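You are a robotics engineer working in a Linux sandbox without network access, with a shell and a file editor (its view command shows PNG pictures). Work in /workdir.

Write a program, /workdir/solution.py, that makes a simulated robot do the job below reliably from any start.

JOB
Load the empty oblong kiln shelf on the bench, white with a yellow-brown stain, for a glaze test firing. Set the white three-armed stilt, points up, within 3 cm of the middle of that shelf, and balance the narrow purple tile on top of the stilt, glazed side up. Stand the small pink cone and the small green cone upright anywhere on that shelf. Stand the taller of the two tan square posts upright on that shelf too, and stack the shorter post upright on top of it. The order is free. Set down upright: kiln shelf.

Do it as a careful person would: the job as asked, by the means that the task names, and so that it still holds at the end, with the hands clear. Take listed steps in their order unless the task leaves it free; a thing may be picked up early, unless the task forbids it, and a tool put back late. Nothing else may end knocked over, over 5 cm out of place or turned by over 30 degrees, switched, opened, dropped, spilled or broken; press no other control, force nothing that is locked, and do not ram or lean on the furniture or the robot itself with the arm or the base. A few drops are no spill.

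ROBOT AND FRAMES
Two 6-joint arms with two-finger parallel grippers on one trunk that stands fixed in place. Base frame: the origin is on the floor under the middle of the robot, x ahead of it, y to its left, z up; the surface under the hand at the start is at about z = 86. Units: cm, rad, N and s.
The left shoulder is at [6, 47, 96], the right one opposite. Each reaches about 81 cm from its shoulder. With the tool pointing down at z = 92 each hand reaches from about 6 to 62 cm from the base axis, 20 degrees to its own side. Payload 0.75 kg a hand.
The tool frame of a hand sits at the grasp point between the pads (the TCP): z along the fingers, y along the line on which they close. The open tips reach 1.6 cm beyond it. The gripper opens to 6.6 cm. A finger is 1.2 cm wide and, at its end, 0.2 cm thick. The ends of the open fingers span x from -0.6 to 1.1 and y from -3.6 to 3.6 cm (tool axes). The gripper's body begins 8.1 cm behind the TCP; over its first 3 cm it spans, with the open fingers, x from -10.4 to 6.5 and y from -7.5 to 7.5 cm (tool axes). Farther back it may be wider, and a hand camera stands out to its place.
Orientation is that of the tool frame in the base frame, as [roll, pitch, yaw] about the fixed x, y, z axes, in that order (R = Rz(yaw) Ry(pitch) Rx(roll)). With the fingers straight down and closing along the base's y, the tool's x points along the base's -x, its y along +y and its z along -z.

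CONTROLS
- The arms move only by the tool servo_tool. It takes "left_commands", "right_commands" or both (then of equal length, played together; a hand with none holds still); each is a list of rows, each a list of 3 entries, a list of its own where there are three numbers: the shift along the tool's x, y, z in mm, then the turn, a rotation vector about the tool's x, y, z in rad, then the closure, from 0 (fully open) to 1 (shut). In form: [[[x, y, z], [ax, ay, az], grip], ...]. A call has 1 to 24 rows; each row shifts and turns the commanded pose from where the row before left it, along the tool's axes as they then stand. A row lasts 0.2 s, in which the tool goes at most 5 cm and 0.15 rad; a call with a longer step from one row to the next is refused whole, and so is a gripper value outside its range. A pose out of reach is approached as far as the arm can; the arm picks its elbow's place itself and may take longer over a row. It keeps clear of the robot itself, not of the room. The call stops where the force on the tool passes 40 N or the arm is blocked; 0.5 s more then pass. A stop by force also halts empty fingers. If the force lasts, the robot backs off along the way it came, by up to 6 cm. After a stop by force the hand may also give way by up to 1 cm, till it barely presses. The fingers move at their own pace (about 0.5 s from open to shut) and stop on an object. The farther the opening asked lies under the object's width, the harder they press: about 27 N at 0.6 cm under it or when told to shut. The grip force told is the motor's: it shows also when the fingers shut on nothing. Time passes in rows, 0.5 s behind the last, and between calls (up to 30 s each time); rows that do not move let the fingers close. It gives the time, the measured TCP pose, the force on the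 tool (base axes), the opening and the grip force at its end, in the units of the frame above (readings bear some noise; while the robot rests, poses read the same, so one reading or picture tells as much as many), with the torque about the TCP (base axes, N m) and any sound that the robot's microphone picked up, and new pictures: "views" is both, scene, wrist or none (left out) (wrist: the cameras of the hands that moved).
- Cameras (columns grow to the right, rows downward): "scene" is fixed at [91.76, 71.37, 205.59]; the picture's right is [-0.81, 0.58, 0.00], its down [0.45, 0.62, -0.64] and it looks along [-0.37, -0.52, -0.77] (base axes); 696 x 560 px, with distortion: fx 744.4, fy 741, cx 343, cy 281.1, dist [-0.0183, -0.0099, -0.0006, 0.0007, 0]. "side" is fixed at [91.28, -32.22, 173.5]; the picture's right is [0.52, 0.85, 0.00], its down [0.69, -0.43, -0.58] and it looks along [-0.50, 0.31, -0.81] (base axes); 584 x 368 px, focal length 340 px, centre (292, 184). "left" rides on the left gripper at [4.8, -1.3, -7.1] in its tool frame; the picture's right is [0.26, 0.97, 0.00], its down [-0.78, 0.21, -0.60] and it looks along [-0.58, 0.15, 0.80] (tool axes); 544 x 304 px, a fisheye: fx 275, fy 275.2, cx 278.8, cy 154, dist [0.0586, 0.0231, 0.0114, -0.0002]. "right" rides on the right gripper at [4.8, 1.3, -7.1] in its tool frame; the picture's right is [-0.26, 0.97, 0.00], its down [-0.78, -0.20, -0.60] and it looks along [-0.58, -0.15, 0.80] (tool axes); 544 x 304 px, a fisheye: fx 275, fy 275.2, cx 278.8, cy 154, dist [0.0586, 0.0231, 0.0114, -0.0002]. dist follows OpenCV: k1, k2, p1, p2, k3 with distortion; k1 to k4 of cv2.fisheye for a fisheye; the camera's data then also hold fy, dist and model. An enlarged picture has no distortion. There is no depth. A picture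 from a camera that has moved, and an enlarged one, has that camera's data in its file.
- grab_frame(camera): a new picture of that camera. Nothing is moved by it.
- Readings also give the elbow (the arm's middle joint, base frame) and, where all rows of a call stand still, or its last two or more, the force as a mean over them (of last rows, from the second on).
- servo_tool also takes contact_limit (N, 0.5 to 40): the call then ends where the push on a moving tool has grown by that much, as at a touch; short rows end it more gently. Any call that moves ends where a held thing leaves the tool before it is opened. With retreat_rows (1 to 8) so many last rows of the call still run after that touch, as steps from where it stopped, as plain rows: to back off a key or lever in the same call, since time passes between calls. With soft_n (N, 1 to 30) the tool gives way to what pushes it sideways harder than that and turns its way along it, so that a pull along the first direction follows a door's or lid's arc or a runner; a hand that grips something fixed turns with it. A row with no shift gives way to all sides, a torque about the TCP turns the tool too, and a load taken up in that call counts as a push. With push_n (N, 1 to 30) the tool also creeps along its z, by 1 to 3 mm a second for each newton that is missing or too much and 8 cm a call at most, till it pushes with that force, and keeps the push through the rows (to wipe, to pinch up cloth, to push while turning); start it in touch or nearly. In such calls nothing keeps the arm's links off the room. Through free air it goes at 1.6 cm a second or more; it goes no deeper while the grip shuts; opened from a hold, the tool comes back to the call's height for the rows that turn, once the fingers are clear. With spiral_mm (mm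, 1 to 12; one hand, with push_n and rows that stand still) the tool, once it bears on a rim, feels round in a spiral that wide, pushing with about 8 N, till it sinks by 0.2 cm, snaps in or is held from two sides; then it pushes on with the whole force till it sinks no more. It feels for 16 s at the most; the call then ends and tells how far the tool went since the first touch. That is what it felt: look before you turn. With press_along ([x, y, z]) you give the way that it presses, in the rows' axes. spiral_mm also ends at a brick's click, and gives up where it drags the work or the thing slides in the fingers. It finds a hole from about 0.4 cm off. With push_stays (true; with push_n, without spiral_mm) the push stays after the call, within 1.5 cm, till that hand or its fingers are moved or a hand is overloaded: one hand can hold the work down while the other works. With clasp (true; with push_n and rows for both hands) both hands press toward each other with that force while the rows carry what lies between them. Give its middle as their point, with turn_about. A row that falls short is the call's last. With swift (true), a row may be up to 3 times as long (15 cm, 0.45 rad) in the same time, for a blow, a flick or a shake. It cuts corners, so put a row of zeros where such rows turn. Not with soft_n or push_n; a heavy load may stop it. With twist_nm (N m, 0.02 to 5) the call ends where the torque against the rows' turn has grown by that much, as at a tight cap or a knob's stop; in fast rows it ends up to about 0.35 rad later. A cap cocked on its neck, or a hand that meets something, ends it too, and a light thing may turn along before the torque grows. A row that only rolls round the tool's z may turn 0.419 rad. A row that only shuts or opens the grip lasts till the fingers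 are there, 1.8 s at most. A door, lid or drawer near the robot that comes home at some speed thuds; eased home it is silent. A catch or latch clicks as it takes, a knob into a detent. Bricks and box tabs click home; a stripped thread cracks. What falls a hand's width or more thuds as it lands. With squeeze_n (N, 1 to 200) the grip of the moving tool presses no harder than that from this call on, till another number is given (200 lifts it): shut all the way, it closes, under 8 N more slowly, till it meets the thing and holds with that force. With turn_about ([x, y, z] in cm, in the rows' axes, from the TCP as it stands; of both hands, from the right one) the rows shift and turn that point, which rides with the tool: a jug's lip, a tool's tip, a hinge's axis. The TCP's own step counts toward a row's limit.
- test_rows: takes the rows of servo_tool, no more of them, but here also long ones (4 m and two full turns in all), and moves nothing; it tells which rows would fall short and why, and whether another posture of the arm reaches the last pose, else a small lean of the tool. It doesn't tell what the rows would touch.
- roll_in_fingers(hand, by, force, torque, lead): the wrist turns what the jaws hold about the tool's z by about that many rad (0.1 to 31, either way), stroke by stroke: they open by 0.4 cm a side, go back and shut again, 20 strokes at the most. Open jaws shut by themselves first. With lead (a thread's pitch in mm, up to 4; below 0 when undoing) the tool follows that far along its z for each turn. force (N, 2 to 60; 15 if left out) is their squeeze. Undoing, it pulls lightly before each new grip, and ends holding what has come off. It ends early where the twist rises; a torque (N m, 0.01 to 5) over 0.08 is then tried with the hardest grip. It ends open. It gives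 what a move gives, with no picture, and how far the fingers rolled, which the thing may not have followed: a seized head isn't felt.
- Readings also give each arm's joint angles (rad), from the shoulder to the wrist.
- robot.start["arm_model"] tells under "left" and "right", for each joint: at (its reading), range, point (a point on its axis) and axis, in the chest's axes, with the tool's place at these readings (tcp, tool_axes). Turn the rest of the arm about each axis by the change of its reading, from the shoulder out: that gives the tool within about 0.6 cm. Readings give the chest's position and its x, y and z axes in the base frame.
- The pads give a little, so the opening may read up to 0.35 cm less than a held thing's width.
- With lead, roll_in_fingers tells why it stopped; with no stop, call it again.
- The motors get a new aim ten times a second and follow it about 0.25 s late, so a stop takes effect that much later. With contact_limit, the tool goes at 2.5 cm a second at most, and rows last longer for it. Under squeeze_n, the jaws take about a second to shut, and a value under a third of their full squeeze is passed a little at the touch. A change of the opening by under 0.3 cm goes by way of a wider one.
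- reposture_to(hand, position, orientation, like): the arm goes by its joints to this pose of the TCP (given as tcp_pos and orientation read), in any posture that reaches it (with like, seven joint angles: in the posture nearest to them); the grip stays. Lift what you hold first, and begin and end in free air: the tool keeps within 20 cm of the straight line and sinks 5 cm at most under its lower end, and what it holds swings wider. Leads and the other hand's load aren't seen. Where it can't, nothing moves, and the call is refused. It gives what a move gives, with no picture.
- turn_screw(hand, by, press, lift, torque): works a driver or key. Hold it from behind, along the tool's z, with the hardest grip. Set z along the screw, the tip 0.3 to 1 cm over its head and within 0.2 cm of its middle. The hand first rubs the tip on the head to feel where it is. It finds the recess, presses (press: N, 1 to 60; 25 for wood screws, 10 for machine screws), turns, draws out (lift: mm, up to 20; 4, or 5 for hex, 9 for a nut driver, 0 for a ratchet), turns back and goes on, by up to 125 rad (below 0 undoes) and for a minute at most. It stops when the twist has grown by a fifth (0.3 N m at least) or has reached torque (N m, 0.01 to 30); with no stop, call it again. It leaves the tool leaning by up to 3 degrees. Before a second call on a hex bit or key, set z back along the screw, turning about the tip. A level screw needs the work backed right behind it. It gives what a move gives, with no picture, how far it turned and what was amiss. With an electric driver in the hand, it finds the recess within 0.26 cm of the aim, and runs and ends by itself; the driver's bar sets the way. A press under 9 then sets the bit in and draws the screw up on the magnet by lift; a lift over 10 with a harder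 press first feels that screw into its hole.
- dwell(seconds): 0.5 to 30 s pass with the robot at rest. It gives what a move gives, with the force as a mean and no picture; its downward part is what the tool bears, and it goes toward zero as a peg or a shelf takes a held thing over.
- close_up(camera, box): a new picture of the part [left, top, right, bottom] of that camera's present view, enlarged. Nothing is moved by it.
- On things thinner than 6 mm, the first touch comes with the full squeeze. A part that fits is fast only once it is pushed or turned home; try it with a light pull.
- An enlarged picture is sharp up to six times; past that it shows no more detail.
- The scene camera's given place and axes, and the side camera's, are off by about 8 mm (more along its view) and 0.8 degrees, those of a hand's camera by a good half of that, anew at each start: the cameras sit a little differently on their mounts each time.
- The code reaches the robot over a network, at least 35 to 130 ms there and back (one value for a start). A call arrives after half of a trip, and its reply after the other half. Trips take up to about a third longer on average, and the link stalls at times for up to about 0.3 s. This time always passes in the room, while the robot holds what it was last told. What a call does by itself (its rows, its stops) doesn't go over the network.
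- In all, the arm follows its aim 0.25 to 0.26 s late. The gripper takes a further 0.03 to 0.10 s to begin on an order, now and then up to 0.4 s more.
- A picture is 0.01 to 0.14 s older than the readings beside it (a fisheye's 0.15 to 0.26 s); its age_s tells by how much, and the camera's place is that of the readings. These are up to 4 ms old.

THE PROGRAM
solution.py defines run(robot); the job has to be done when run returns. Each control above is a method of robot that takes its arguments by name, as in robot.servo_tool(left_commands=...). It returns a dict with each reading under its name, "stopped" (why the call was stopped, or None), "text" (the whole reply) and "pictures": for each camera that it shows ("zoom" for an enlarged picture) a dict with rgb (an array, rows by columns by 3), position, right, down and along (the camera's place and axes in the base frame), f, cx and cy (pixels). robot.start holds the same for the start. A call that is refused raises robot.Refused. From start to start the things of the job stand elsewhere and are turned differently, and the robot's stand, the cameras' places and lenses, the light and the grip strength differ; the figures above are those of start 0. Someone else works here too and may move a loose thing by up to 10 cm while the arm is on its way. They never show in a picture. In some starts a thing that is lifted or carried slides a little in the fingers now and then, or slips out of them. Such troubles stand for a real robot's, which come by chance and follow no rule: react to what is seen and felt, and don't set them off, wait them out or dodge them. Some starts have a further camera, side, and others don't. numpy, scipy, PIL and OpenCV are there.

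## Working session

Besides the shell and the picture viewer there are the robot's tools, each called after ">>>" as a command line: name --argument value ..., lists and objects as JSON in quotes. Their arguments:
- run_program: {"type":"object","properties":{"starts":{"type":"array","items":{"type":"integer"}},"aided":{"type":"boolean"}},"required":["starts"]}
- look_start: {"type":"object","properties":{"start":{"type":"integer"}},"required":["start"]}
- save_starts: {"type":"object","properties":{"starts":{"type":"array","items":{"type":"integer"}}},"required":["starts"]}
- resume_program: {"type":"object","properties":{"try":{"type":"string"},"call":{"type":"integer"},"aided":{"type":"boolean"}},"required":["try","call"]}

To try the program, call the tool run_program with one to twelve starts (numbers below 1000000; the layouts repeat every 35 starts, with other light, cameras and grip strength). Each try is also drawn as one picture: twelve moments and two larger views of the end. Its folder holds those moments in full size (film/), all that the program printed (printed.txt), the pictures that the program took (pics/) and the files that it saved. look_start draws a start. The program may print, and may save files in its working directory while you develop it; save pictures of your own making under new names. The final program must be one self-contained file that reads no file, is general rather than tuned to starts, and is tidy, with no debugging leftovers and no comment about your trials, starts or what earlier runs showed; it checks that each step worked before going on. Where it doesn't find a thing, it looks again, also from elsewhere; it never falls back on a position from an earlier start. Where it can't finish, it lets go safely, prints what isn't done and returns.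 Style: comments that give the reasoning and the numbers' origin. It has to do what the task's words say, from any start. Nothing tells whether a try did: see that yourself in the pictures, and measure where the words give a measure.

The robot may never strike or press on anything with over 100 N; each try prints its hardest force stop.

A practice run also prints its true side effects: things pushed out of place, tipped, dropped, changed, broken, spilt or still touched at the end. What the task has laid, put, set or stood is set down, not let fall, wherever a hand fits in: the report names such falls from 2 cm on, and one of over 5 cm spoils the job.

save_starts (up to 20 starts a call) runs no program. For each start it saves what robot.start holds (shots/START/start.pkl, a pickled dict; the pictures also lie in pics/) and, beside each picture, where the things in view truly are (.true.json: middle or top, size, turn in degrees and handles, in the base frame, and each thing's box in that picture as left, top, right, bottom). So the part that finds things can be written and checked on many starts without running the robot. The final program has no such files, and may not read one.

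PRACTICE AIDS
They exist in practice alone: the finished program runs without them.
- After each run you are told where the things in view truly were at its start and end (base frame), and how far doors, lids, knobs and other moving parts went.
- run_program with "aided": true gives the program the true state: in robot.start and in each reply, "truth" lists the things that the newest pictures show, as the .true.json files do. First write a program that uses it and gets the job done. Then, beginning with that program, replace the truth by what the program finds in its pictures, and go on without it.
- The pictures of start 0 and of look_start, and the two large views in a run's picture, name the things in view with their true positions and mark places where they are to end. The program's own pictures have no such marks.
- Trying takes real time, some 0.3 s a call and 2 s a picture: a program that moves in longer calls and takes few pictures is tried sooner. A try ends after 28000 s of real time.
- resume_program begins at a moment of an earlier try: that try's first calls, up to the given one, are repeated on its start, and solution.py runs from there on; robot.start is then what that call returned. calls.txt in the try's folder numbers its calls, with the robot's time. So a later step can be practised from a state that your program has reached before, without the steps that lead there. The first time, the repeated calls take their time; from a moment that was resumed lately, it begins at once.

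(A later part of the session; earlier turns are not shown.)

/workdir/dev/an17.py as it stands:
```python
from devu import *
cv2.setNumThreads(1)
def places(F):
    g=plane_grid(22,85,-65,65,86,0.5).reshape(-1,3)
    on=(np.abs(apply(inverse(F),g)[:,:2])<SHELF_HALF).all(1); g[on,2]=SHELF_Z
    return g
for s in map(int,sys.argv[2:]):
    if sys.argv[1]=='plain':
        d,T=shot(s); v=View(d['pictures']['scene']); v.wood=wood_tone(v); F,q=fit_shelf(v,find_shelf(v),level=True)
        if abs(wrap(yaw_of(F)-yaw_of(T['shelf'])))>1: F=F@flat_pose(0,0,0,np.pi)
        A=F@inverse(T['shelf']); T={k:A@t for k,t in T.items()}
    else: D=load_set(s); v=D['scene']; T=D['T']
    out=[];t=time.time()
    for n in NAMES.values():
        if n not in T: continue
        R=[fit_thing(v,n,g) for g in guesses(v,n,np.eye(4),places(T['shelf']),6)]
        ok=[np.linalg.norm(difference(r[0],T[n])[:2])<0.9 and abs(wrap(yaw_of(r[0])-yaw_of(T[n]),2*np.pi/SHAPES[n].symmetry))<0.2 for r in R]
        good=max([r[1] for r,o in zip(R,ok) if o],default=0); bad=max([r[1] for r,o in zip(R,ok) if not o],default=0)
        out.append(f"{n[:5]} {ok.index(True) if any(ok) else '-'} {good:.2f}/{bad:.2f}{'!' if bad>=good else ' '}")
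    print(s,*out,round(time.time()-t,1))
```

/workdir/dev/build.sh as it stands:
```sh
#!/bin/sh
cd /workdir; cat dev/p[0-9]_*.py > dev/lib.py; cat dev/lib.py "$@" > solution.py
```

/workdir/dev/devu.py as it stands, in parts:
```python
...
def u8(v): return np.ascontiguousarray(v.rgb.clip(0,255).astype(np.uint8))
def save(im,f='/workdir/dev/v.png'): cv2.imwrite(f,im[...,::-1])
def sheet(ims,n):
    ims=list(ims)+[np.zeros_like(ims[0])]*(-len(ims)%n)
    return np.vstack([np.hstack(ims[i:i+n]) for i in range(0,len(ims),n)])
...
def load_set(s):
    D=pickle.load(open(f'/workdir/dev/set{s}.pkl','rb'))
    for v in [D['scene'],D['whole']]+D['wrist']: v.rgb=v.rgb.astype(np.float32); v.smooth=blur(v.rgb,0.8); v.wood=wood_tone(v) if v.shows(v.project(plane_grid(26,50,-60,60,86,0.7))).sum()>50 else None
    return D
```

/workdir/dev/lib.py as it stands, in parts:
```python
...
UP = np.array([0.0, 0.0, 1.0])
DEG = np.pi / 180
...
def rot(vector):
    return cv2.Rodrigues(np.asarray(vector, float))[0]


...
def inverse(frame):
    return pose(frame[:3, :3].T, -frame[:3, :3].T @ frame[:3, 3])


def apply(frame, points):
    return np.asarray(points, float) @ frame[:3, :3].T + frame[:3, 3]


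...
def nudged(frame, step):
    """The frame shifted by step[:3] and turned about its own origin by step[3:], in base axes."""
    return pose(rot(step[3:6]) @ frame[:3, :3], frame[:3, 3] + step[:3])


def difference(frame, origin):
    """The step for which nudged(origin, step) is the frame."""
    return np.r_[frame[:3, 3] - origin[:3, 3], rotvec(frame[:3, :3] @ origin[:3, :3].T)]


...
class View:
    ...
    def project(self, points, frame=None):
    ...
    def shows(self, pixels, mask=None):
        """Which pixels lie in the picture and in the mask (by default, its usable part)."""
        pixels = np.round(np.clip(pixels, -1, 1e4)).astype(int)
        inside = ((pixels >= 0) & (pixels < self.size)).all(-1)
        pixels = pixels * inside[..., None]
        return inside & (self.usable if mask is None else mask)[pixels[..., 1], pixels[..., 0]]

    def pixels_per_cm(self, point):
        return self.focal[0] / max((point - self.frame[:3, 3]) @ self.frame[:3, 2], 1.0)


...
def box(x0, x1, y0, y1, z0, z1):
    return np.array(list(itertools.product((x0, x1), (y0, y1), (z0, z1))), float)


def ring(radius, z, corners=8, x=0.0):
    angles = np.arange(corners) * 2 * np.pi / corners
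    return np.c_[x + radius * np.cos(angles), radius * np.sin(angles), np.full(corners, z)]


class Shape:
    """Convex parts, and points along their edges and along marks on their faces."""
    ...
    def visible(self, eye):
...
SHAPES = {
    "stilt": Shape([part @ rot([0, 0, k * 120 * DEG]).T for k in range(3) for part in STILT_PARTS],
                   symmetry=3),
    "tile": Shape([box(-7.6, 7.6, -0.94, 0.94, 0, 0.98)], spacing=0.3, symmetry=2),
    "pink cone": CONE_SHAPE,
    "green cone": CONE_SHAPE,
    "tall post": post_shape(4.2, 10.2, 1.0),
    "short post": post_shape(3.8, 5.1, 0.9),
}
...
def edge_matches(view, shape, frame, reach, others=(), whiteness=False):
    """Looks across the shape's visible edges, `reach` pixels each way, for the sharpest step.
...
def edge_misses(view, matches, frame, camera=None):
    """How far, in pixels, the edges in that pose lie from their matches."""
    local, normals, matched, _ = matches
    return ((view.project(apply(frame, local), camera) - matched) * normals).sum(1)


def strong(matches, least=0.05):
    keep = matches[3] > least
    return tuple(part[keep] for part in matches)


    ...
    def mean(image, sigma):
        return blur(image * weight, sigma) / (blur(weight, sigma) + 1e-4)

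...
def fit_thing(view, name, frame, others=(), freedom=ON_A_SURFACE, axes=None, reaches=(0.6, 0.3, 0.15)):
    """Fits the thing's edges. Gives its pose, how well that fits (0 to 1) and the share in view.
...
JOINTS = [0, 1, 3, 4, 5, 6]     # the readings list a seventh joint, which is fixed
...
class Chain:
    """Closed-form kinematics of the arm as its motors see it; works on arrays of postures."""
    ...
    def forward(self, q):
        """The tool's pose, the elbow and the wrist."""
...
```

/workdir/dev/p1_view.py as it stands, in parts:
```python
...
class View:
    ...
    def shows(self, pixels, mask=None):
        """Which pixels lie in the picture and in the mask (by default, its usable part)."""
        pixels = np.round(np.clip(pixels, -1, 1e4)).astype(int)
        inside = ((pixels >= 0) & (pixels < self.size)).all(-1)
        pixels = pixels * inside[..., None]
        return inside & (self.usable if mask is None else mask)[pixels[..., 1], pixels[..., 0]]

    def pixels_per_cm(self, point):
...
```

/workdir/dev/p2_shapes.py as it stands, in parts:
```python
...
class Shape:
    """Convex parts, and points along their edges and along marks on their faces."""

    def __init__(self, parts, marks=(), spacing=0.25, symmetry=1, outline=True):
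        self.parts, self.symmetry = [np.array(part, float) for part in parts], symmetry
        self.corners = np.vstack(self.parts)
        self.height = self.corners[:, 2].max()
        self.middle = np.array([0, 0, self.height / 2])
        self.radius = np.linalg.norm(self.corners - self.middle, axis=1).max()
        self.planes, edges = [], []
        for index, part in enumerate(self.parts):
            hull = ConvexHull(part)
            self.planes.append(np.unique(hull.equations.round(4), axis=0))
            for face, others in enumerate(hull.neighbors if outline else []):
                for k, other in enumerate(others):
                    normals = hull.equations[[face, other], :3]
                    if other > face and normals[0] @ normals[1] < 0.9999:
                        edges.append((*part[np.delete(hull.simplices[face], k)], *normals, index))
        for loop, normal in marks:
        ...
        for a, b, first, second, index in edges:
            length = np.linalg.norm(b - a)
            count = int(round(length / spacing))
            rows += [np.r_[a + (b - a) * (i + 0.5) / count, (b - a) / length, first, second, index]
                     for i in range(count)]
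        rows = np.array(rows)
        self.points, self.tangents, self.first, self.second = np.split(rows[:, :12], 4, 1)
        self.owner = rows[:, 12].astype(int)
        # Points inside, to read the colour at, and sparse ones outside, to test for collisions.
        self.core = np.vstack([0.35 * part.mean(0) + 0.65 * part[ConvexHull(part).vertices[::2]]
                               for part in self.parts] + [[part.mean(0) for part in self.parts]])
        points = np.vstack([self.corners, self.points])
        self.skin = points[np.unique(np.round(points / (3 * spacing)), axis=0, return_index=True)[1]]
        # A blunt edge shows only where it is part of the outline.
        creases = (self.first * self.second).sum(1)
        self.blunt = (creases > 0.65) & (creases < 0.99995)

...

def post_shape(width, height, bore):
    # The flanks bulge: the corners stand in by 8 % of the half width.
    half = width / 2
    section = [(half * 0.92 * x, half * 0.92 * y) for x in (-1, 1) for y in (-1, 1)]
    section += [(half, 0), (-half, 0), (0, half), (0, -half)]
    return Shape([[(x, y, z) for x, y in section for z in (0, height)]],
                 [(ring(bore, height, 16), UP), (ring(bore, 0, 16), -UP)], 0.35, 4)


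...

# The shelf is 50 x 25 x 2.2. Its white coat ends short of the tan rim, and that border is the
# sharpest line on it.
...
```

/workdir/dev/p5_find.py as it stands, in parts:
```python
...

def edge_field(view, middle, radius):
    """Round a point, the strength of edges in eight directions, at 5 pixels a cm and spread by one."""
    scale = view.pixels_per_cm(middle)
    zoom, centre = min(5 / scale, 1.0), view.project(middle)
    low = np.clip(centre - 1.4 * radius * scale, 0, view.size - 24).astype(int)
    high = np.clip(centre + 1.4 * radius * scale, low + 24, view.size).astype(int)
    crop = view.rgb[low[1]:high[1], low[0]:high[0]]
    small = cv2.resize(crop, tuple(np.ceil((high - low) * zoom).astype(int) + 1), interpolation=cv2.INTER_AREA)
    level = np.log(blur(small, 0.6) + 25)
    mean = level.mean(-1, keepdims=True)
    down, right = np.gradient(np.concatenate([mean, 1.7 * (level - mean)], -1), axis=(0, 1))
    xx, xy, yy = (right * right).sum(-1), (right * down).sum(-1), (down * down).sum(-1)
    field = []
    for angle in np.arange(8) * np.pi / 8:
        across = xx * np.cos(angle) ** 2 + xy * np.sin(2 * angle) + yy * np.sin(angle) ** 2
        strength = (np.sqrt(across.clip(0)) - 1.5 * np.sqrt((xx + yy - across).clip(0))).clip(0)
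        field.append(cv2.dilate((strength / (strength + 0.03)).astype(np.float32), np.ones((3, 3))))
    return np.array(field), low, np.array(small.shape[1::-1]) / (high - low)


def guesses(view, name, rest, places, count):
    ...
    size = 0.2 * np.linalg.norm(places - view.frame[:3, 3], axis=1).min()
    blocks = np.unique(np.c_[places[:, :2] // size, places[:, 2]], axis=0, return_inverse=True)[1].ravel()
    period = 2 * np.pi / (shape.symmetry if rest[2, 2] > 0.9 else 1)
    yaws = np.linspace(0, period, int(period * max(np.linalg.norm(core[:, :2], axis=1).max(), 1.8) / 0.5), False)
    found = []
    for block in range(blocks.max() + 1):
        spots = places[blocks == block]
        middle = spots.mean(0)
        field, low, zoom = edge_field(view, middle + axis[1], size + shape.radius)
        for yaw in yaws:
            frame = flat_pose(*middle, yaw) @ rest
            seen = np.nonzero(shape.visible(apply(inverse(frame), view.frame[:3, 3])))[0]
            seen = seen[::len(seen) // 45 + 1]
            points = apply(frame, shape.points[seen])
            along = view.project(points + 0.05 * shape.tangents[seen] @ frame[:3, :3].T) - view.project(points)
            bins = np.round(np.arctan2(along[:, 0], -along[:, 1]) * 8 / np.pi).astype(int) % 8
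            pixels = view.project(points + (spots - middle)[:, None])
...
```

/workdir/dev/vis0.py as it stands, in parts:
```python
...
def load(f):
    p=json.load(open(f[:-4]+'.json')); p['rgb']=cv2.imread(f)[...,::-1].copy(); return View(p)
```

```bash
cd /workdir && cat > dev/an18.py <<'E'
from devu import *
def crop(v,n,F,r=None,size=300,both=True):
    sh=SHAPES[n]; m=apply(F,sh.middle); c=v.project(m); r=(sh.radius+1)*v.pixels_per_cm(m)
    z=size/(2*r); M=np.array([[z,0,-(c[0]-r)*z],[0,z,-(c[1]-r)*z]])
    im=cv2.warpAffine(u8(v),M,(size,size),flags=cv2.INTER_CUBIC)
    p=v.project(apply(F,sh.points[sh.visible(apply(inverse(F),v.frame[:3,3]))]))*z+M[:,2]
    for q in p: cv2.circle(im,(int(q[0]*8),int(q[1]*8)),8,(0,0,255),-1,cv2.LINE_AA,3)
    return im
if __name__=='__main__':
  ims=[]
  for s,n in ((19,'stilt'),(20,'stilt'),(5,'stilt'),(29,'stilt'),(19,'tile'),(5,'tall post'),(20,'tall post'),(19,'green cone')):
    D=load_set(s); F,q,sh=fit_thing(D['scene'],n,D['T'][n]); print(s,n,round(q,2),difference(F,D['T'][n])); ims.append(crop(D['scene'],n,F))
  save(sheet(ims,4))
E
python dev/an18.py; python - <<'E'
import cProfile,pstats,sys
sys.argv=['x','big','5']; sys.path.insert(0,'/workdir/dev')
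cProfile.run(open('/workdir/dev/an17.py').read(),'/tmp/p'); pstats.Stats('/tmp/p').sort_stats('cumtime').print_stats('lib.py',12)
E
```

```text
19 stilt 0.38 [-0.06 -0.04  0.   -0.    0.   -0.  ]
20 stilt 0.39 [-0.07  0.21 -0.   -0.    0.   -0.  ]
5 stilt 0.73 [-0.12  0.07 -0.    0.    0.    0.01]
29 stilt 0.53 [ 0.02  0.33  0.    0.    0.   -0.01]
19 tile 0.76 [ 0.09 -0.05 -0.   -0.   -0.    0.  ]
5 tall post 0.74 [-0.03  0.16  0.   -0.    0.    0.03]
20 tall post 0.75 [ 0.01  0.34  0.   -0.    0.    0.01]
19 green cone 0.73 [-0.   -0.12 -0.   -0.    0.    0.02]
5 stilt 0 0.63/0.29  tile 0 0.83/0.26  pink  0 0.93/0.67  green 0 0.89/0.43  tall  0 0.75/0.55  short 0 0.91/0.50  18.3
Mon Dec 21 20:58:25 2026    /tmp/p

         1359459 function calls (1344546 primitive calls) in 20.215 seconds

   Ordered by: cumulative time
   List reduced from 2276 to 1813 due to restriction <'lib.py'>
   List reduced from 1813 to 12 due to restriction <12>

   ncalls  tottime  percall  cumtime  percall filename:lineno(function)
        6    1.605    0.267   17.152    2.859 /workdir/dev/lib.py:645(guesses)
      175    2.406    0.014    6.698    0.038 /workdir/dev/lib.py:625(edge_field)
     2212    0.587    0.000    3.729    0.002 /workdir/dev/lib.py:601(likeness)
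     4846    1.047    0.000    1.917    0.000 /workdir/dev/lib.py:144(shows)
    12277    1.782    0.000    1.792    0.000 /workdir/dev/lib.py:116(project)
     2350    0.292    0.000    1.766    0.001 /workdir/dev/lib.py:253(visible)
        1    0.001    0.001    1.415    1.415 /workdir/dev/lib.py:1(<module>)
     1812    0.888    0.000    1.375    0.001 /workdir/dev/lib.py:241(hides)
       36    0.010    0.000    1.089    0.030 /workdir/dev/lib.py:690(fit_thing)
```

View /workdir/dev/v.png

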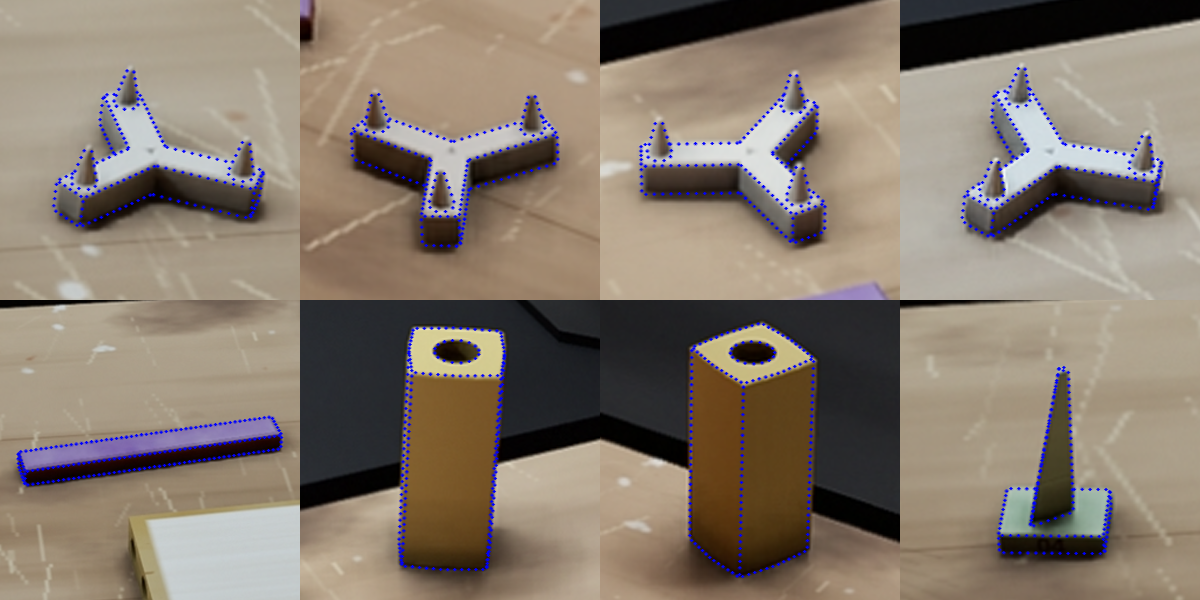

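```bash
cd /workdir && cat > dev/an19.py <<'E'
from devu import *
import lib
cv2.setNumThreads(1)
def post(h):
    def f(p):
        half,corner,bore,top=p
        section=[(corner*x,corner*y) for x in (-1,1) for y in (-1,1)]+[(half,0),(-half,0),(0,half),(0,-half)]
        return Shape([[(x,y,z) for x,y in section for z in (0,top)]],[(ring(bore,top,16),UP)],0.35,4)
    return f
def stilt(p):
    L,w,top,r,pr,pz=p
    parts=[box(0,L,-w,w,0,top),np.vstack([ring(pr,top,x=r),ring(0.08,pz,x=r)])]
    return Shape([part@rot([0,0,k*120*DEG]).T for k in range(3) for part in parts],symmetry=3)
def tile(p): return Shape([box(-p[0],p[0],-p[1],p[1],0,p[2])],spacing=0.3,symmetry=2)
def cone(p):
    a,b,c,x0,x1,y1,xt,zt=p
    return Shape([box(-a,a,-b,b,0,c),[(x0,0,c),(x1,y1,c),(x1,-y1,c),(xt+.19,0,zt),(xt-.1,.18,zt),(xt-.1,-.18,zt)]])
J={'tall post':(post(10.2),[2.1,1.93,1.0,10.2]),'short post':(post(5.1),[1.9,1.75,.9,5.1]),'stilt':(stilt,[3.36,.57,1.07,2.8,.4,2.38]),'tile':(tile,[7.6,.94,.98]),'green cone':(cone,[1.67,1.27,.68,.6,-.7,.83,.54,6.2])}
V={n:[] for n in J}
for s in (5,7,19,21,29,31,32):
    D=load_set(s)
    for n in J:
        F=fit_thing(D['scene'],n,D['T'][n])[0]; c=0
        for w in D['wrist']:
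            if w.wood is None or w.pixels_per_cm(F[:3,3])<11 or not w.shows(w.project(F[:3,3])): continue
            G,q,sh=fit_thing(w,n,F)
            if sh>0.7 and np.linalg.norm(difference(G,F)[:2])<0.3 and c<3: V[n].append((w,G)); c+=1; 
            if sh>0.7: print(s,n[:5],(difference(G,F)[[0,1,5]]*[1,1,57.3]).round(2),round(q,2),end=' | ') if c==1 else 0
    print()
for n,(f,p) in J.items():
    p=np.array(p)
    for it in range(2):
        S=f(p); A=[];b=[]
        for i,(w,G) in enumerate(V[n]):
            m=strong(edge_matches(w,S,G,4),0.08); idx=[np.abs(S.points-l).sum(1).argmin() for l in m[0]]
            r=edge_misses(w,m,G); Jp=[]
            for k in range(len(p)):
                S2=f(p+1e-4*np.eye(len(p))[k]); near=[np.abs(S2.points-l).sum(1).argmin() for l in m[0]]
                Jp.append((edge_misses(w,(S2.points[near],)+m[1:],G)-r)/1e-4)
            Jp=np.array(Jp).T; Jq=np.array([(edge_misses(w,m,nudged(G,1e-4*np.eye(6)[k]))-r)/1e-4 for k in (0,1,5)]).T
            wt=(1/np.sqrt(1+(r/0.8)**2))*(np.abs(Jp).max(1)<200); Jp*=wt[:,None];Jq*=wt[:,None];r=r*wt
            P=np.eye(len(r))-Jq@np.linalg.pinv(Jq); A.append(P@Jp); b.append(P@r)
        A=np.vstack(A);b=np.concatenate(b); p=p-np.linalg.solve(A.T@A+30*np.eye(len(p)),A.T@b)
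    print(n,len(V[n]),p.round(3).tolist(),b.std().round(2))
E
python dev/an19.py
```

```text
7 tile [ 0.03 -0.06  0.12] 0.81 | 
19 stilt [-0.02  0.    0.36] 0.81 | 
21 tile [-0.1   0.    0.11] 0.94 | 21 green [ 0.02 -0.03  0.7 ] 0.99 | 
29 stilt [0.02 0.01 0.59] 0.74 | 29 tile [-0.01 -0.02 -0.21] 0.97 | 29 green [ 0.08 -0.01  1.37] 0.9 | 
31 green [ 0.02  0.01 -0.99] 0.95 | 
Traceback (most recent call last):
  File "/workdir/dev/an19.py", line 43, in <module>
    A=np.vstack(A);b=np.concatenate(b); p=p-np.linalg.solve(A.T@A+30*np.eye(len(p)),A.T@b)
ValueError: need at least one array to concatenate
```

```bash
cd /workdir && sed -i 's/pixels_per_cm(F\[:3,3\])<11/pixels_per_cm(F[:3,3])<8/; s/\[0\]; c=0/[0]; c=0; V[n].append((D["scene"],F))/; s/if sh>0.7: print.*//; s/^    print()//' dev/an19.py && python dev/an19.py
```

```text
tall post 8 [2.115, 2.0, 1.011, 10.118] 0.39
short post 8 [1.924, 1.804, 0.912, 4.989] 0.33
stilt 15 [3.364, 0.582, 1.004, 2.803, 0.37, 2.26] 0.45
tile 12 [7.577, 0.918, 0.92] 0.4
green cone 16 [1.675, 1.278, 0.63, 0.613, -0.753, 0.799, 0.514, 6.144] 0.38
```

```bash
cd /workdir && cat > dev/an20.py <<'E'
from devu import *
for s in (5,19):
    D=pickle.load(open(f'runs/007_start{s}/log.pkl','rb')); fr=D['fr']; C=Chain(D['start']['arm_model']['left'],D['start']['chest position'])
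    for i in (0,1,3,6):
        F=fr[15*i:15*i+15]
        for a,b in ((11,12),(13,14)):
            ja=lambda k:np.array(F[k]['r']['left_joint angles'])[JOINTS]
            print(s,F[0]['rad'],'mm,mrad',(difference(C.forward(F[b]['q'])[0],C.forward(F[a]['q'])[0])*np.r_[[10]*3,[1000]*3]).round(1),'dq',((F[b]['q']-F[a]['q'])*1000).round(),'read dq',((ja(b)-ja(a))*1000).round())
F=fr[:15]
print(np.array([(f['aim']-np.array(f['r']['left_joint angles'])[JOINTS])*1000 for f in F]).T.round())
print(F[3]['r']['left_orientation'],F[3]['r']['left_tcp_pos'],F[3]['r']['left_joint angles'])
E
python dev/an20.py
```

```text
5 30 mm,mrad [-0.5  0.1 -0.1  0.   0.  -2. ] dq [ 1. -1.  2. -0. -0. -1.] read dq [0. 0. 0. 0. 0. 0.]
5 30 mm,mrad [ 1.4  0.2  0.3  0.4 -2.8  0. ] dq [-2.  2. -3. -2. -1. -2.] read dq [-2.  2. -3. -1. -2. -1.]
5 45 mm,mrad [-1.1 -0.2  0.1 -1.2  3.9 -0. ] dq [ 0. -1.  1.  3.  2.  0.] read dq [0. 0. 2. 4. 4. 0.]
5 45 mm,mrad [ 0.9 -0.   0.2  0.4 -4.5  0. ] dq [ 0.  0. -1. -3. -3.  0.] read dq [ 0.  0. -2. -2.  0.  0.]
5 50 mm,mrad [-0.4  0.2 -0.2 -1.3  0.9 -1.2] dq [-1. -1.  2.  4. -1. -4.] read dq [ 0. -2.  1.  0.  0.  0.]
5 50 mm,mrad [ 1.3 -0.1  0.3  0.  -2.5 -0.7] dq [-2.  2. -3.  0. -1. -3.] read dq [ 0.  1. -3.  0. -1. -2.]
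5 40 mm,mrad [-0.4 -0.  -0.1  0.   0.   0. ] dq [ 1. -1.  2. -0. -1.  0.] read dq [ 0. -2.  2.  0.  0.  0.]
5 40 mm,mrad [ 2.2  0.1 -0.1 -0.9 -9.1 -2.1] dq [-2.  2. -1. -0. -7. -8.] read dq [-2.  2. -2. -2. -7. -7.]
19 30 mm,mrad [-1.   0.2  0.  -2.   4.   0.2] dq [-1. -2.  2.  4.  2. -1.] read dq [0. 0. 0. 2. 2. 0.]
19 30 mm,mrad [ 1.7 -0.9  0.3 -6.2 -6.6  0. ] dq [-2.  0. -1.  1. -8. -2.] read dq [-1.  0. -1.  0. -8. -2.]
19 45 mm,mrad [-0.5  0.   0.1 -1.9  1.2 -2. ] dq [-0. -2.  2.  2. -1. -2.] read dq [ 0. -2.  1.  0.  0.  0.]
19 45 mm,mrad [ 0.7 -0.   0.7 -2.9 -2.9 -0. ] dq [-1. -1. -1.  0. -2. -1.] read dq [-2.  2. -2. -2. -2.  0.]
19 50 mm,mrad [-0.5  0.2 -0.2 -0.   0.  -0. ] dq [ 0. -1.  2. -0. -1.  1.] read dq [ 0. -2.  2.  0.  2.  0.]
19 50 mm,mrad [ 2.   0.1  0.5  1.3 -3.5 -1.5] dq [-3.  4. -5.  0. -0. -6.] read dq [-2.  3. -5. -1. -1. -4.]
19 40 mm,mrad [-0.5  0.  -0.1  0.   0.   0. ] dq [ 1. -1.  2. -0. -1.  0.] read dq [0. 0. 2. 0. 0. 0.]
19 40 mm,mrad [ 1.6  0.3  0.2  0.9 -7.   1.8] dq [-1.  0. -1. -3. -5. -1.] read dq [ 0.  1. -2. -3. -4.  0.]
[[ -6.  -8.  -3.  -6.  -1.  -1.  -2.  -0.  -2.  -1.  -3.  -3.  -3. -11. -10.]
 [-21.   2. -10. -18. -26. -24. -22. -27. -25. -26. -22. -21. -21.   9.   9.]
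 [  5.   0.  10.  15.  11.   8.  10.  11.   9.  10.   8.   7.   7. -12. -11.]
 [ 12.   5.  13.  13.  11.  12.  13.  10.  15.  14.  15.  12.  10.   5.   5.]
 [  1.  -8.   2.  -2.   1.  -0.   2.  -2.   1.   4.   4.   2.  -0.  -8.  -0.]
 [ -9. -11.  -6.  -5.  -0.   2.  -8.  -4.  -8.  -5.  -6.  -2.  -2. -14. -12.]]
[3.113, 0.008, 2.489] [31.38, 28.84, 103.86] [0.641, -0.159, 0.0, 1.82, -0.028, 1.471, -0.01]
```

```bash
cd /workdir && python - <<'E'
s=open('dev/p2_shapes.py').read()
s=s.replace('''    """Convex parts, and points along their edges and along marks on their faces."""

    def __init__(self, parts, marks=(), spacing=0.25, symmetry=1, outline=True):
        self.parts, self.symmetry = [np.array(part, float) for part in parts], symmetry
''','''    """Convex parts, and points along their edges and along marks on their faces.

    `core` lists points at which the thing shows its colour, and `symmetry` tells how often it looks
    the same in one turn.
    """

    def __init__(self, parts, marks=(), core=(), spacing=0.25, symmetry=1, outline=True):
        self.parts = [np.array(part, float) for part in parts]
        self.core, self.symmetry = np.array(core, float), symmetry
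''')
s=s.replace('''        # Points inside, to read the colour at, and sparse ones outside, to test for collisions.
        self.core = np.vstack([0.35 * part.mean(0) + 0.65 * part[ConvexHull(part).vertices[::2]]
                               for part in self.parts] + [[part.mean(0) for part in self.parts]])
''','''        # Fewer points do for collision tests.
''')
a=s.index('def post_shape'); b=s.index('# The shelf is 50 x 25')
s=s[:a].rstrip()+'''

    def distance(self, points):
        """How far points lie outside (beside corners, a little too low); below zero inside."""
        return np.min([(points @ planes[:, :3].T + planes[:, 3]).max(-1) for planes in self.planes], 0)


def post_shape(width, height, bore):
    # The flanks bulge: the corners stand in by 5.5 % of the half width.
    half, corner = width / 2, width / 2 * 0.945
    section = [(corner * x, corner * y) for x in (-1, 1) for y in (-1, 1)]
    section += [(half, 0), (-half, 0), (0, half), (0, -half)]
    return Shape([[(x, y, z) for x, y in section for z in (0, height)]],
                 [(ring(bore, height, 16), UP), (ring(bore, 0, 16), -UP)],
                 np.vstack([ring(1.4, share * height, 4) for share in (0.2, 0.6, 1)]), 0.35, 4)


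def three_times(points):
    return [np.array(points) @ rot([0, 0, k * 120 * DEG]).T for k in range(3)]


# The stilt's origin is its hub. Each arm carries a point 2.8 cm out.
ARM_TOP = 1.05
STILT_PARTS = (three_times(box(0, 3.36, -0.58, 0.58, 0, ARM_TOP))
               + three_times(np.vstack([ring(0.37, ARM_TOP, x=2.8), ring(0.08, 2.3, x=2.8)])))
# A cone is a three-sided spike on a plate.
CONE_SHAPE = Shape([box(-1.68, 1.68, -1.28, 1.28, 0, 0.65),
                    [(0.61, 0, 0.65), (-0.75, 0.8, 0.65), (-0.75, -0.8, 0.65),
                     (0.7, 0, 6.15), (0.41, 0.18, 6.15), (0.41, -0.18, 6.15)]],
                   core=np.vstack([box(-1.15, 1.15, -0.8, 0.8, 0.65, 0.65)[::2],
                                   [(-0.2, 0, 1.5), (-0.05, 0, 2.5), (0.1, 0, 3.5)]]))
SHAPES = {
    "stilt": Shape(STILT_PARTS, core=np.vstack(three_times([(x, 0, ARM_TOP) for x in (0.5, 1.1, 1.7)])),
                   symmetry=3),
    "tile": Shape([box(-7.58, 7.58, -0.92, 0.92, 0, 0.94)],
                  core=[(x, 0, 0.94) for x in np.linspace(-7, 7, 9)], spacing=0.3, symmetry=2),
    "tall post": post_shape(4.22, 10.15, 1.01),
    "short post": post_shape(3.84, 5.03, 0.91),
    "pink cone": CONE_SHAPE,
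    "green cone": CONE_SHAPE,
}
THINGS = list(SHAPES)

'''+s[b:]
open('dev/p2_shapes.py','w').write(s)
s=open('dev/p5_find.py').read()
a=s.index('def edge_field'); b=s.index('    small = cv2.resize(crop')
s=s[:a]+'''def edge_field(view, points, radius):
    """Round the points, the strength of edges in eight directions, at 5 pixels a cm and spread by one."""
    scale, pixels = view.pixels_per_cm(points.mean(0)), view.project(points)
    zoom = min(5 / scale, 1.0)
    low = np.clip(pixels.min(0) - 1.4 * radius * scale, 0, view.size - 24).astype(int)
    high = np.clip(pixels.max(0) + 1.4 * radius * scale, low + 24, view.size).astype(int)
    crop = view.rgb[low[1]:high[1], low[0]:high[0]]
'''+s[b:]
s=s.replace("edge_field(view, middle + axis[1], size + shape.radius)","edge_field(view, spots + apply(rest, shape.middle), shape.radius)")
s=s.replace("    for angle in np.arange(8) * np.pi / 8:\n        across = xx * np.cos(angle) ** 2 + xy * np.sin(2 * angle) + yy * np.sin(angle) ** 2",
"    for angle in np.arange(8, dtype=np.float32) * np.pi / 8:\n        across = xx * np.cos(angle) ** 2 + xy * np.sin(2 * angle) + yy * np.sin(angle) ** 2")
s=s.replace("(strength / (strength + 0.03)).astype(np.float32), np.ones((3, 3))","strength / (strength + 0.03), np.ones((3, 3))")
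open('dev/p5_find.py','w').write(s)
s=open('dev/p1_view.py').read()
s=s.replace('''        pixels = np.round(np.clip(pixels, -1, 1e4)).astype(int)
        inside = ((pixels >= 0) & (pixels < self.size)).all(-1)
        pixels = pixels * inside[..., None]
        return inside & (self.usable if mask is None else mask)[pixels[..., 1], pixels[..., 0]]
''','''        x, y = pixels[..., 0] + 0.5, pixels[..., 1] + 0.5
        inside = (x >= 0) & (y >= 0) & (x < self.size[0]) & (y < self.size[1])
        mask = self.usable if mask is None else mask
        return inside & mask[(y * inside).astype(int), (x * inside).astype(int)]
''')
open('dev/p1_view.py','w').write(s)
E
dev/build.sh; sed -i 's/plane_grid(22,85,-65,65/plane_grid(22,53,-65,65/; s/; g\[on,2\]=SHELF_Z/; g=g[~on]/' dev/an17.py
(python dev/an17.py big 5 7 11 19 20 > dev/o1.txt & python dev/an17.py big 21 29 31 32 > dev/o2.txt; wait); cat dev/o1.txt dev/o2.txt
(python dev/an17.py plain $(seq 0 17) > dev/o1.txt & python dev/an17.py plain $(seq 18 34) > dev/o2.txt; wait); cat dev/o1.txt dev/o2.txt
```

```text
5 stilt 0 0.85/0.28  tile 0 0.72/0.50  pink  0 0.91/0.58  green 1 0.86/0.66  tall  0 0.90/0.32  short 0 0.97/0.47  3.8
7 stilt 0 0.93/0.38  tile 0 0.98/0.80  pink  0 0.88/0.63  green 0 0.96/0.69  tall  0 0.99/0.38  short 0 0.99/0.48  3.2
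11 stilt 0 0.75/0.27  tile 0 0.99/0.34  pink  0 0.92/0.75  green 0 0.98/0.64  tall  0 0.95/0.43  short 0 0.99/0.44  4.6
19 stilt 0 0.82/0.36  tile 0 0.74/0.40  pink  0 0.95/0.76  green 0 0.91/0.55  tall  0 0.97/0.44  short 0 0.99/0.66  3.3
20 stilt 0 0.84/0.37  tile 0 1.00/0.62  pink  0 0.90/0.66  green 0 0.96/0.75  tall  0 0.98/0.47  short 0 0.97/0.41  4.8
21 stilt 0 0.87/0.35  tile 0 1.00/0.29  pink  0 0.93/0.68  green 0 0.93/0.66  tall  0 0.96/0.49  short 0 0.96/0.54  3.8
29 stilt 0 0.83/0.30  tile 0 1.00/0.79  pink  0 0.97/0.64  green 0 0.92/0.70  tall  0 1.00/0.36  short 0 0.99/0.48  3.8
31 stilt 0 0.93/0.35  tile 0 0.99/0.53  pink  0 0.98/0.60  green 0 0.98/0.71  tall  0 1.00/0.46  short 0 0.99/0.43  3.3
32 stilt 0 0.90/0.32  tile 0 0.98/0.77  pink  0 0.92/0.68  green 0 0.94/0.77  tall  0 0.92/0.49  short 1 0.98/0.50  3.8
0 stilt 0 0.83/0.50  tile 0 1.00/0.86  pink  0 0.80/0.78  green 0 1.00/0.76  tall  0 1.00/0.46  short 0 0.96/0.60  4.5
1 stilt 0 0.83/0.47  tile 0 1.00/0.43  pink  0 0.85/0.80  green 0 0.92/0.62  tall  0 0.96/0.69  short 0 0.96/0.74  4.4
2 stilt 0 0.56/0.52  tile 0 0.99/0.85  pink  1 0.96/0.82  green 0 0.90/0.82  tall  0 0.99/0.45  short 0 0.97/0.47  3.4
3 stilt 0 0.81/0.52  tile 0 0.96/0.42  pink  0 0.87/0.80  green 0 0.92/0.73  tall  0 0.93/0.55  short 0 0.89/0.42  4.3
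4 stilt 0 0.85/0.46  tile 0 0.98/0.82  pink  0 0.90/0.78  green 0 0.92/0.66  tall  0 0.95/0.47  short 0 0.93/0.73  4.6
5 stilt 0 0.86/0.39  tile 0 0.98/0.76  pink  0 0.83/0.80  green 0 1.00/0.81  tall  0 0.94/0.51  short 0 0.90/0.71  3.9
6 stilt 0 0.90/0.61  tile 0 0.98/0.95  pink  0 0.90/0.80  green 0 0.86/0.68  tall  0 0.97/0.69  short 0 0.97/0.73  4.3
7 stilt 0 0.82/0.59  tile 0 0.97/0.91  pink  0 0.83/0.80  green 0 0.90/0.77  tall  0 0.99/0.49  short 0 0.98/0.56  4.1
8 stilt 0 0.81/0.39  tile 0 0.98/0.83  pink  0 0.87/0.82  green 0 0.70/0.71! tall  0 0.97/0.53  short 0 0.93/0.77  4.3
9 stilt 0 0.81/0.61  tile 0 0.89/0.75  pink  0 0.80/0.76  green 0 0.90/0.77  tall  0 0.97/0.62  short 0 0.88/0.72  4.0
10 stilt 0 0.86/0.44  tile 0 1.00/0.76  pink  0 0.85/0.75  green 1 1.00/0.81  tall  0 0.98/0.56  short 0 0.89/0.62  4.9
11 stilt 0 0.73/0.56  tile 0 0.74/0.57  pink  0 0.80/0.86! green 0 0.88/0.79  tall  1 0.86/0.79  short 0 0.95/0.76  4.8
12 stilt 0 0.89/0.49  tile 0 0.96/0.35  pink  0 0.95/0.80  green 0 0.87/0.79  tall  0 0.97/0.65  short 0 0.97/0.82  4.1
13 stilt 0 0.80/0.48  tile 0 0.97/0.37  pink  0 0.83/0.66  green 0 0.87/0.64  tall  0 0.99/0.46  short 3 0.82/0.70  3.7
14 stilt 0 0.84/0.46  tile 0 0.99/0.70  pink  0 0.88/0.82  green 0 0.84/0.76  tall  0 0.97/0.62  short 0 0.96/0.76  4.2
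15 stilt 0 0.60/0.52  tile 0 0.96/0.32  pink  0 0.93/0.78  green 0 0.93/0.84  tall  0 0.99/0.46  short 0 0.95/0.64  4.4
16 stilt 0 0.92/0.34  tile 0 0.96/0.23  pink  0 0.87/0.75  green 0 0.90/0.88  tall  0 0.98/0.73  short 0 0.99/0.70  4.1
17 stilt 0 0.78/0.56  tile 0 1.00/0.46  pink  0 0.89/0.72  green 0 0.92/0.80  tall  0 0.96/0.72  short 0 0.98/0.53  4.2
18 stilt 0 0.81/0.38  tile 0 0.99/0.37  pink  0 0.90/0.72  green 0 0.90/0.66  tall  0 0.98/0.57  short 0 0.95/0.65  4.6
19 stilt 0 0.82/0.53  tile 0 1.00/0.65  pink  0 0.97/0.92  green 0 1.00/0.74  tall  0 0.94/0.65  short 0 0.93/0.72  4.2
20 stilt 0 0.90/0.57  tile 0 1.00/0.49  pink  1 0.88/0.90! green 0 0.87/0.85  tall  0 0.96/0.62  short 0 0.95/0.63  4.1
21 stilt 0 0.81/0.52  tile 0 0.98/0.42  pink  0 0.88/0.79  green 0 0.94/0.77  tall  0 0.92/0.56  short 0 0.94/0.68  3.9
22 stilt 0 0.90/0.40  tile 0 0.81/0.53  pink  0 0.88/0.75  green 0 0.90/0.77  tall  0 0.96/0.55  short 0 0.91/0.56  5.4
23 stilt 0 0.78/0.46  tile 0 0.90/0.25  pink  0 0.77/0.74  green 0 0.97/0.79  tall  0 0.97/0.40  short 0 0.98/0.67  3.7
24 stilt 0 0.88/0.47  tile 0 0.89/0.35  pink  0 0.88/0.76  green 0 0.80/0.78  tall  0 0.92/0.52  short 0 0.92/0.61  3.6
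25 stilt 0 0.90/0.64  tile 0 1.00/0.65  pink  0 0.85/0.90! green 0 0.90/0.91! tall  0 0.97/0.72  short 0 0.99/0.80  3.6
26 stilt 0 0.62/0.40  tile 0 0.99/0.25  pink  0 0.84/0.82  green 0 0.87/0.71  tall  0 0.94/0.70  short 0 0.99/0.73  3.4
27 stilt 0 0.87/0.60  tile 0 0.99/0.40  pink  0 0.89/0.72  green 0 0.94/0.81  tall  0 0.98/0.57  short 0 0.95/0.55  3.9
28 stilt 0 0.81/0.57  tile 0 0.97/0.83  pink  0 0.94/0.83  green 0 0.87/0.69  tall  0 0.97/0.68  short 0 0.95/0.72  4.3
29 stilt 0 0.82/0.43  tile 0 0.99/0.81  pink  0 0.95/0.79  green 0 0.90/0.78  tall  0 0.98/0.45  short 0 0.96/0.76  4.9
30 stilt 0 0.80/0.51  tile 0 0.99/0.69  pink  1 0.97/0.75  green 0 0.82/0.67  tall  0 0.95/0.71  short 0 0.86/0.70  4.7
31 stilt 0 0.81/0.54  tile 0 0.91/0.66  pink  0 0.84/0.71  green 0 0.92/0.74  tall  0 0.94/0.62  short 0 0.97/0.64  4.2
32 stilt 0 0.87/0.54  tile 0 0.93/0.76  pink  0 0.86/0.68  green 0 0.87/0.79  tall  0 1.00/0.61  short 1 0.94/0.66  4.2
33 stilt 0 0.91/0.43  tile 0 0.90/0.71  pink  0 0.90/0.69  green 0 0.96/0.82  tall  0 1.00/0.55  short 0 0.99/0.48  5.9
34 stilt 0 0.88/0.40  tile 0 0.98/0.67  pink  0 0.86/0.75  green 0 0.83/0.69  tall  0 0.97/0.67  short 0 0.96/0.70  5.6
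```

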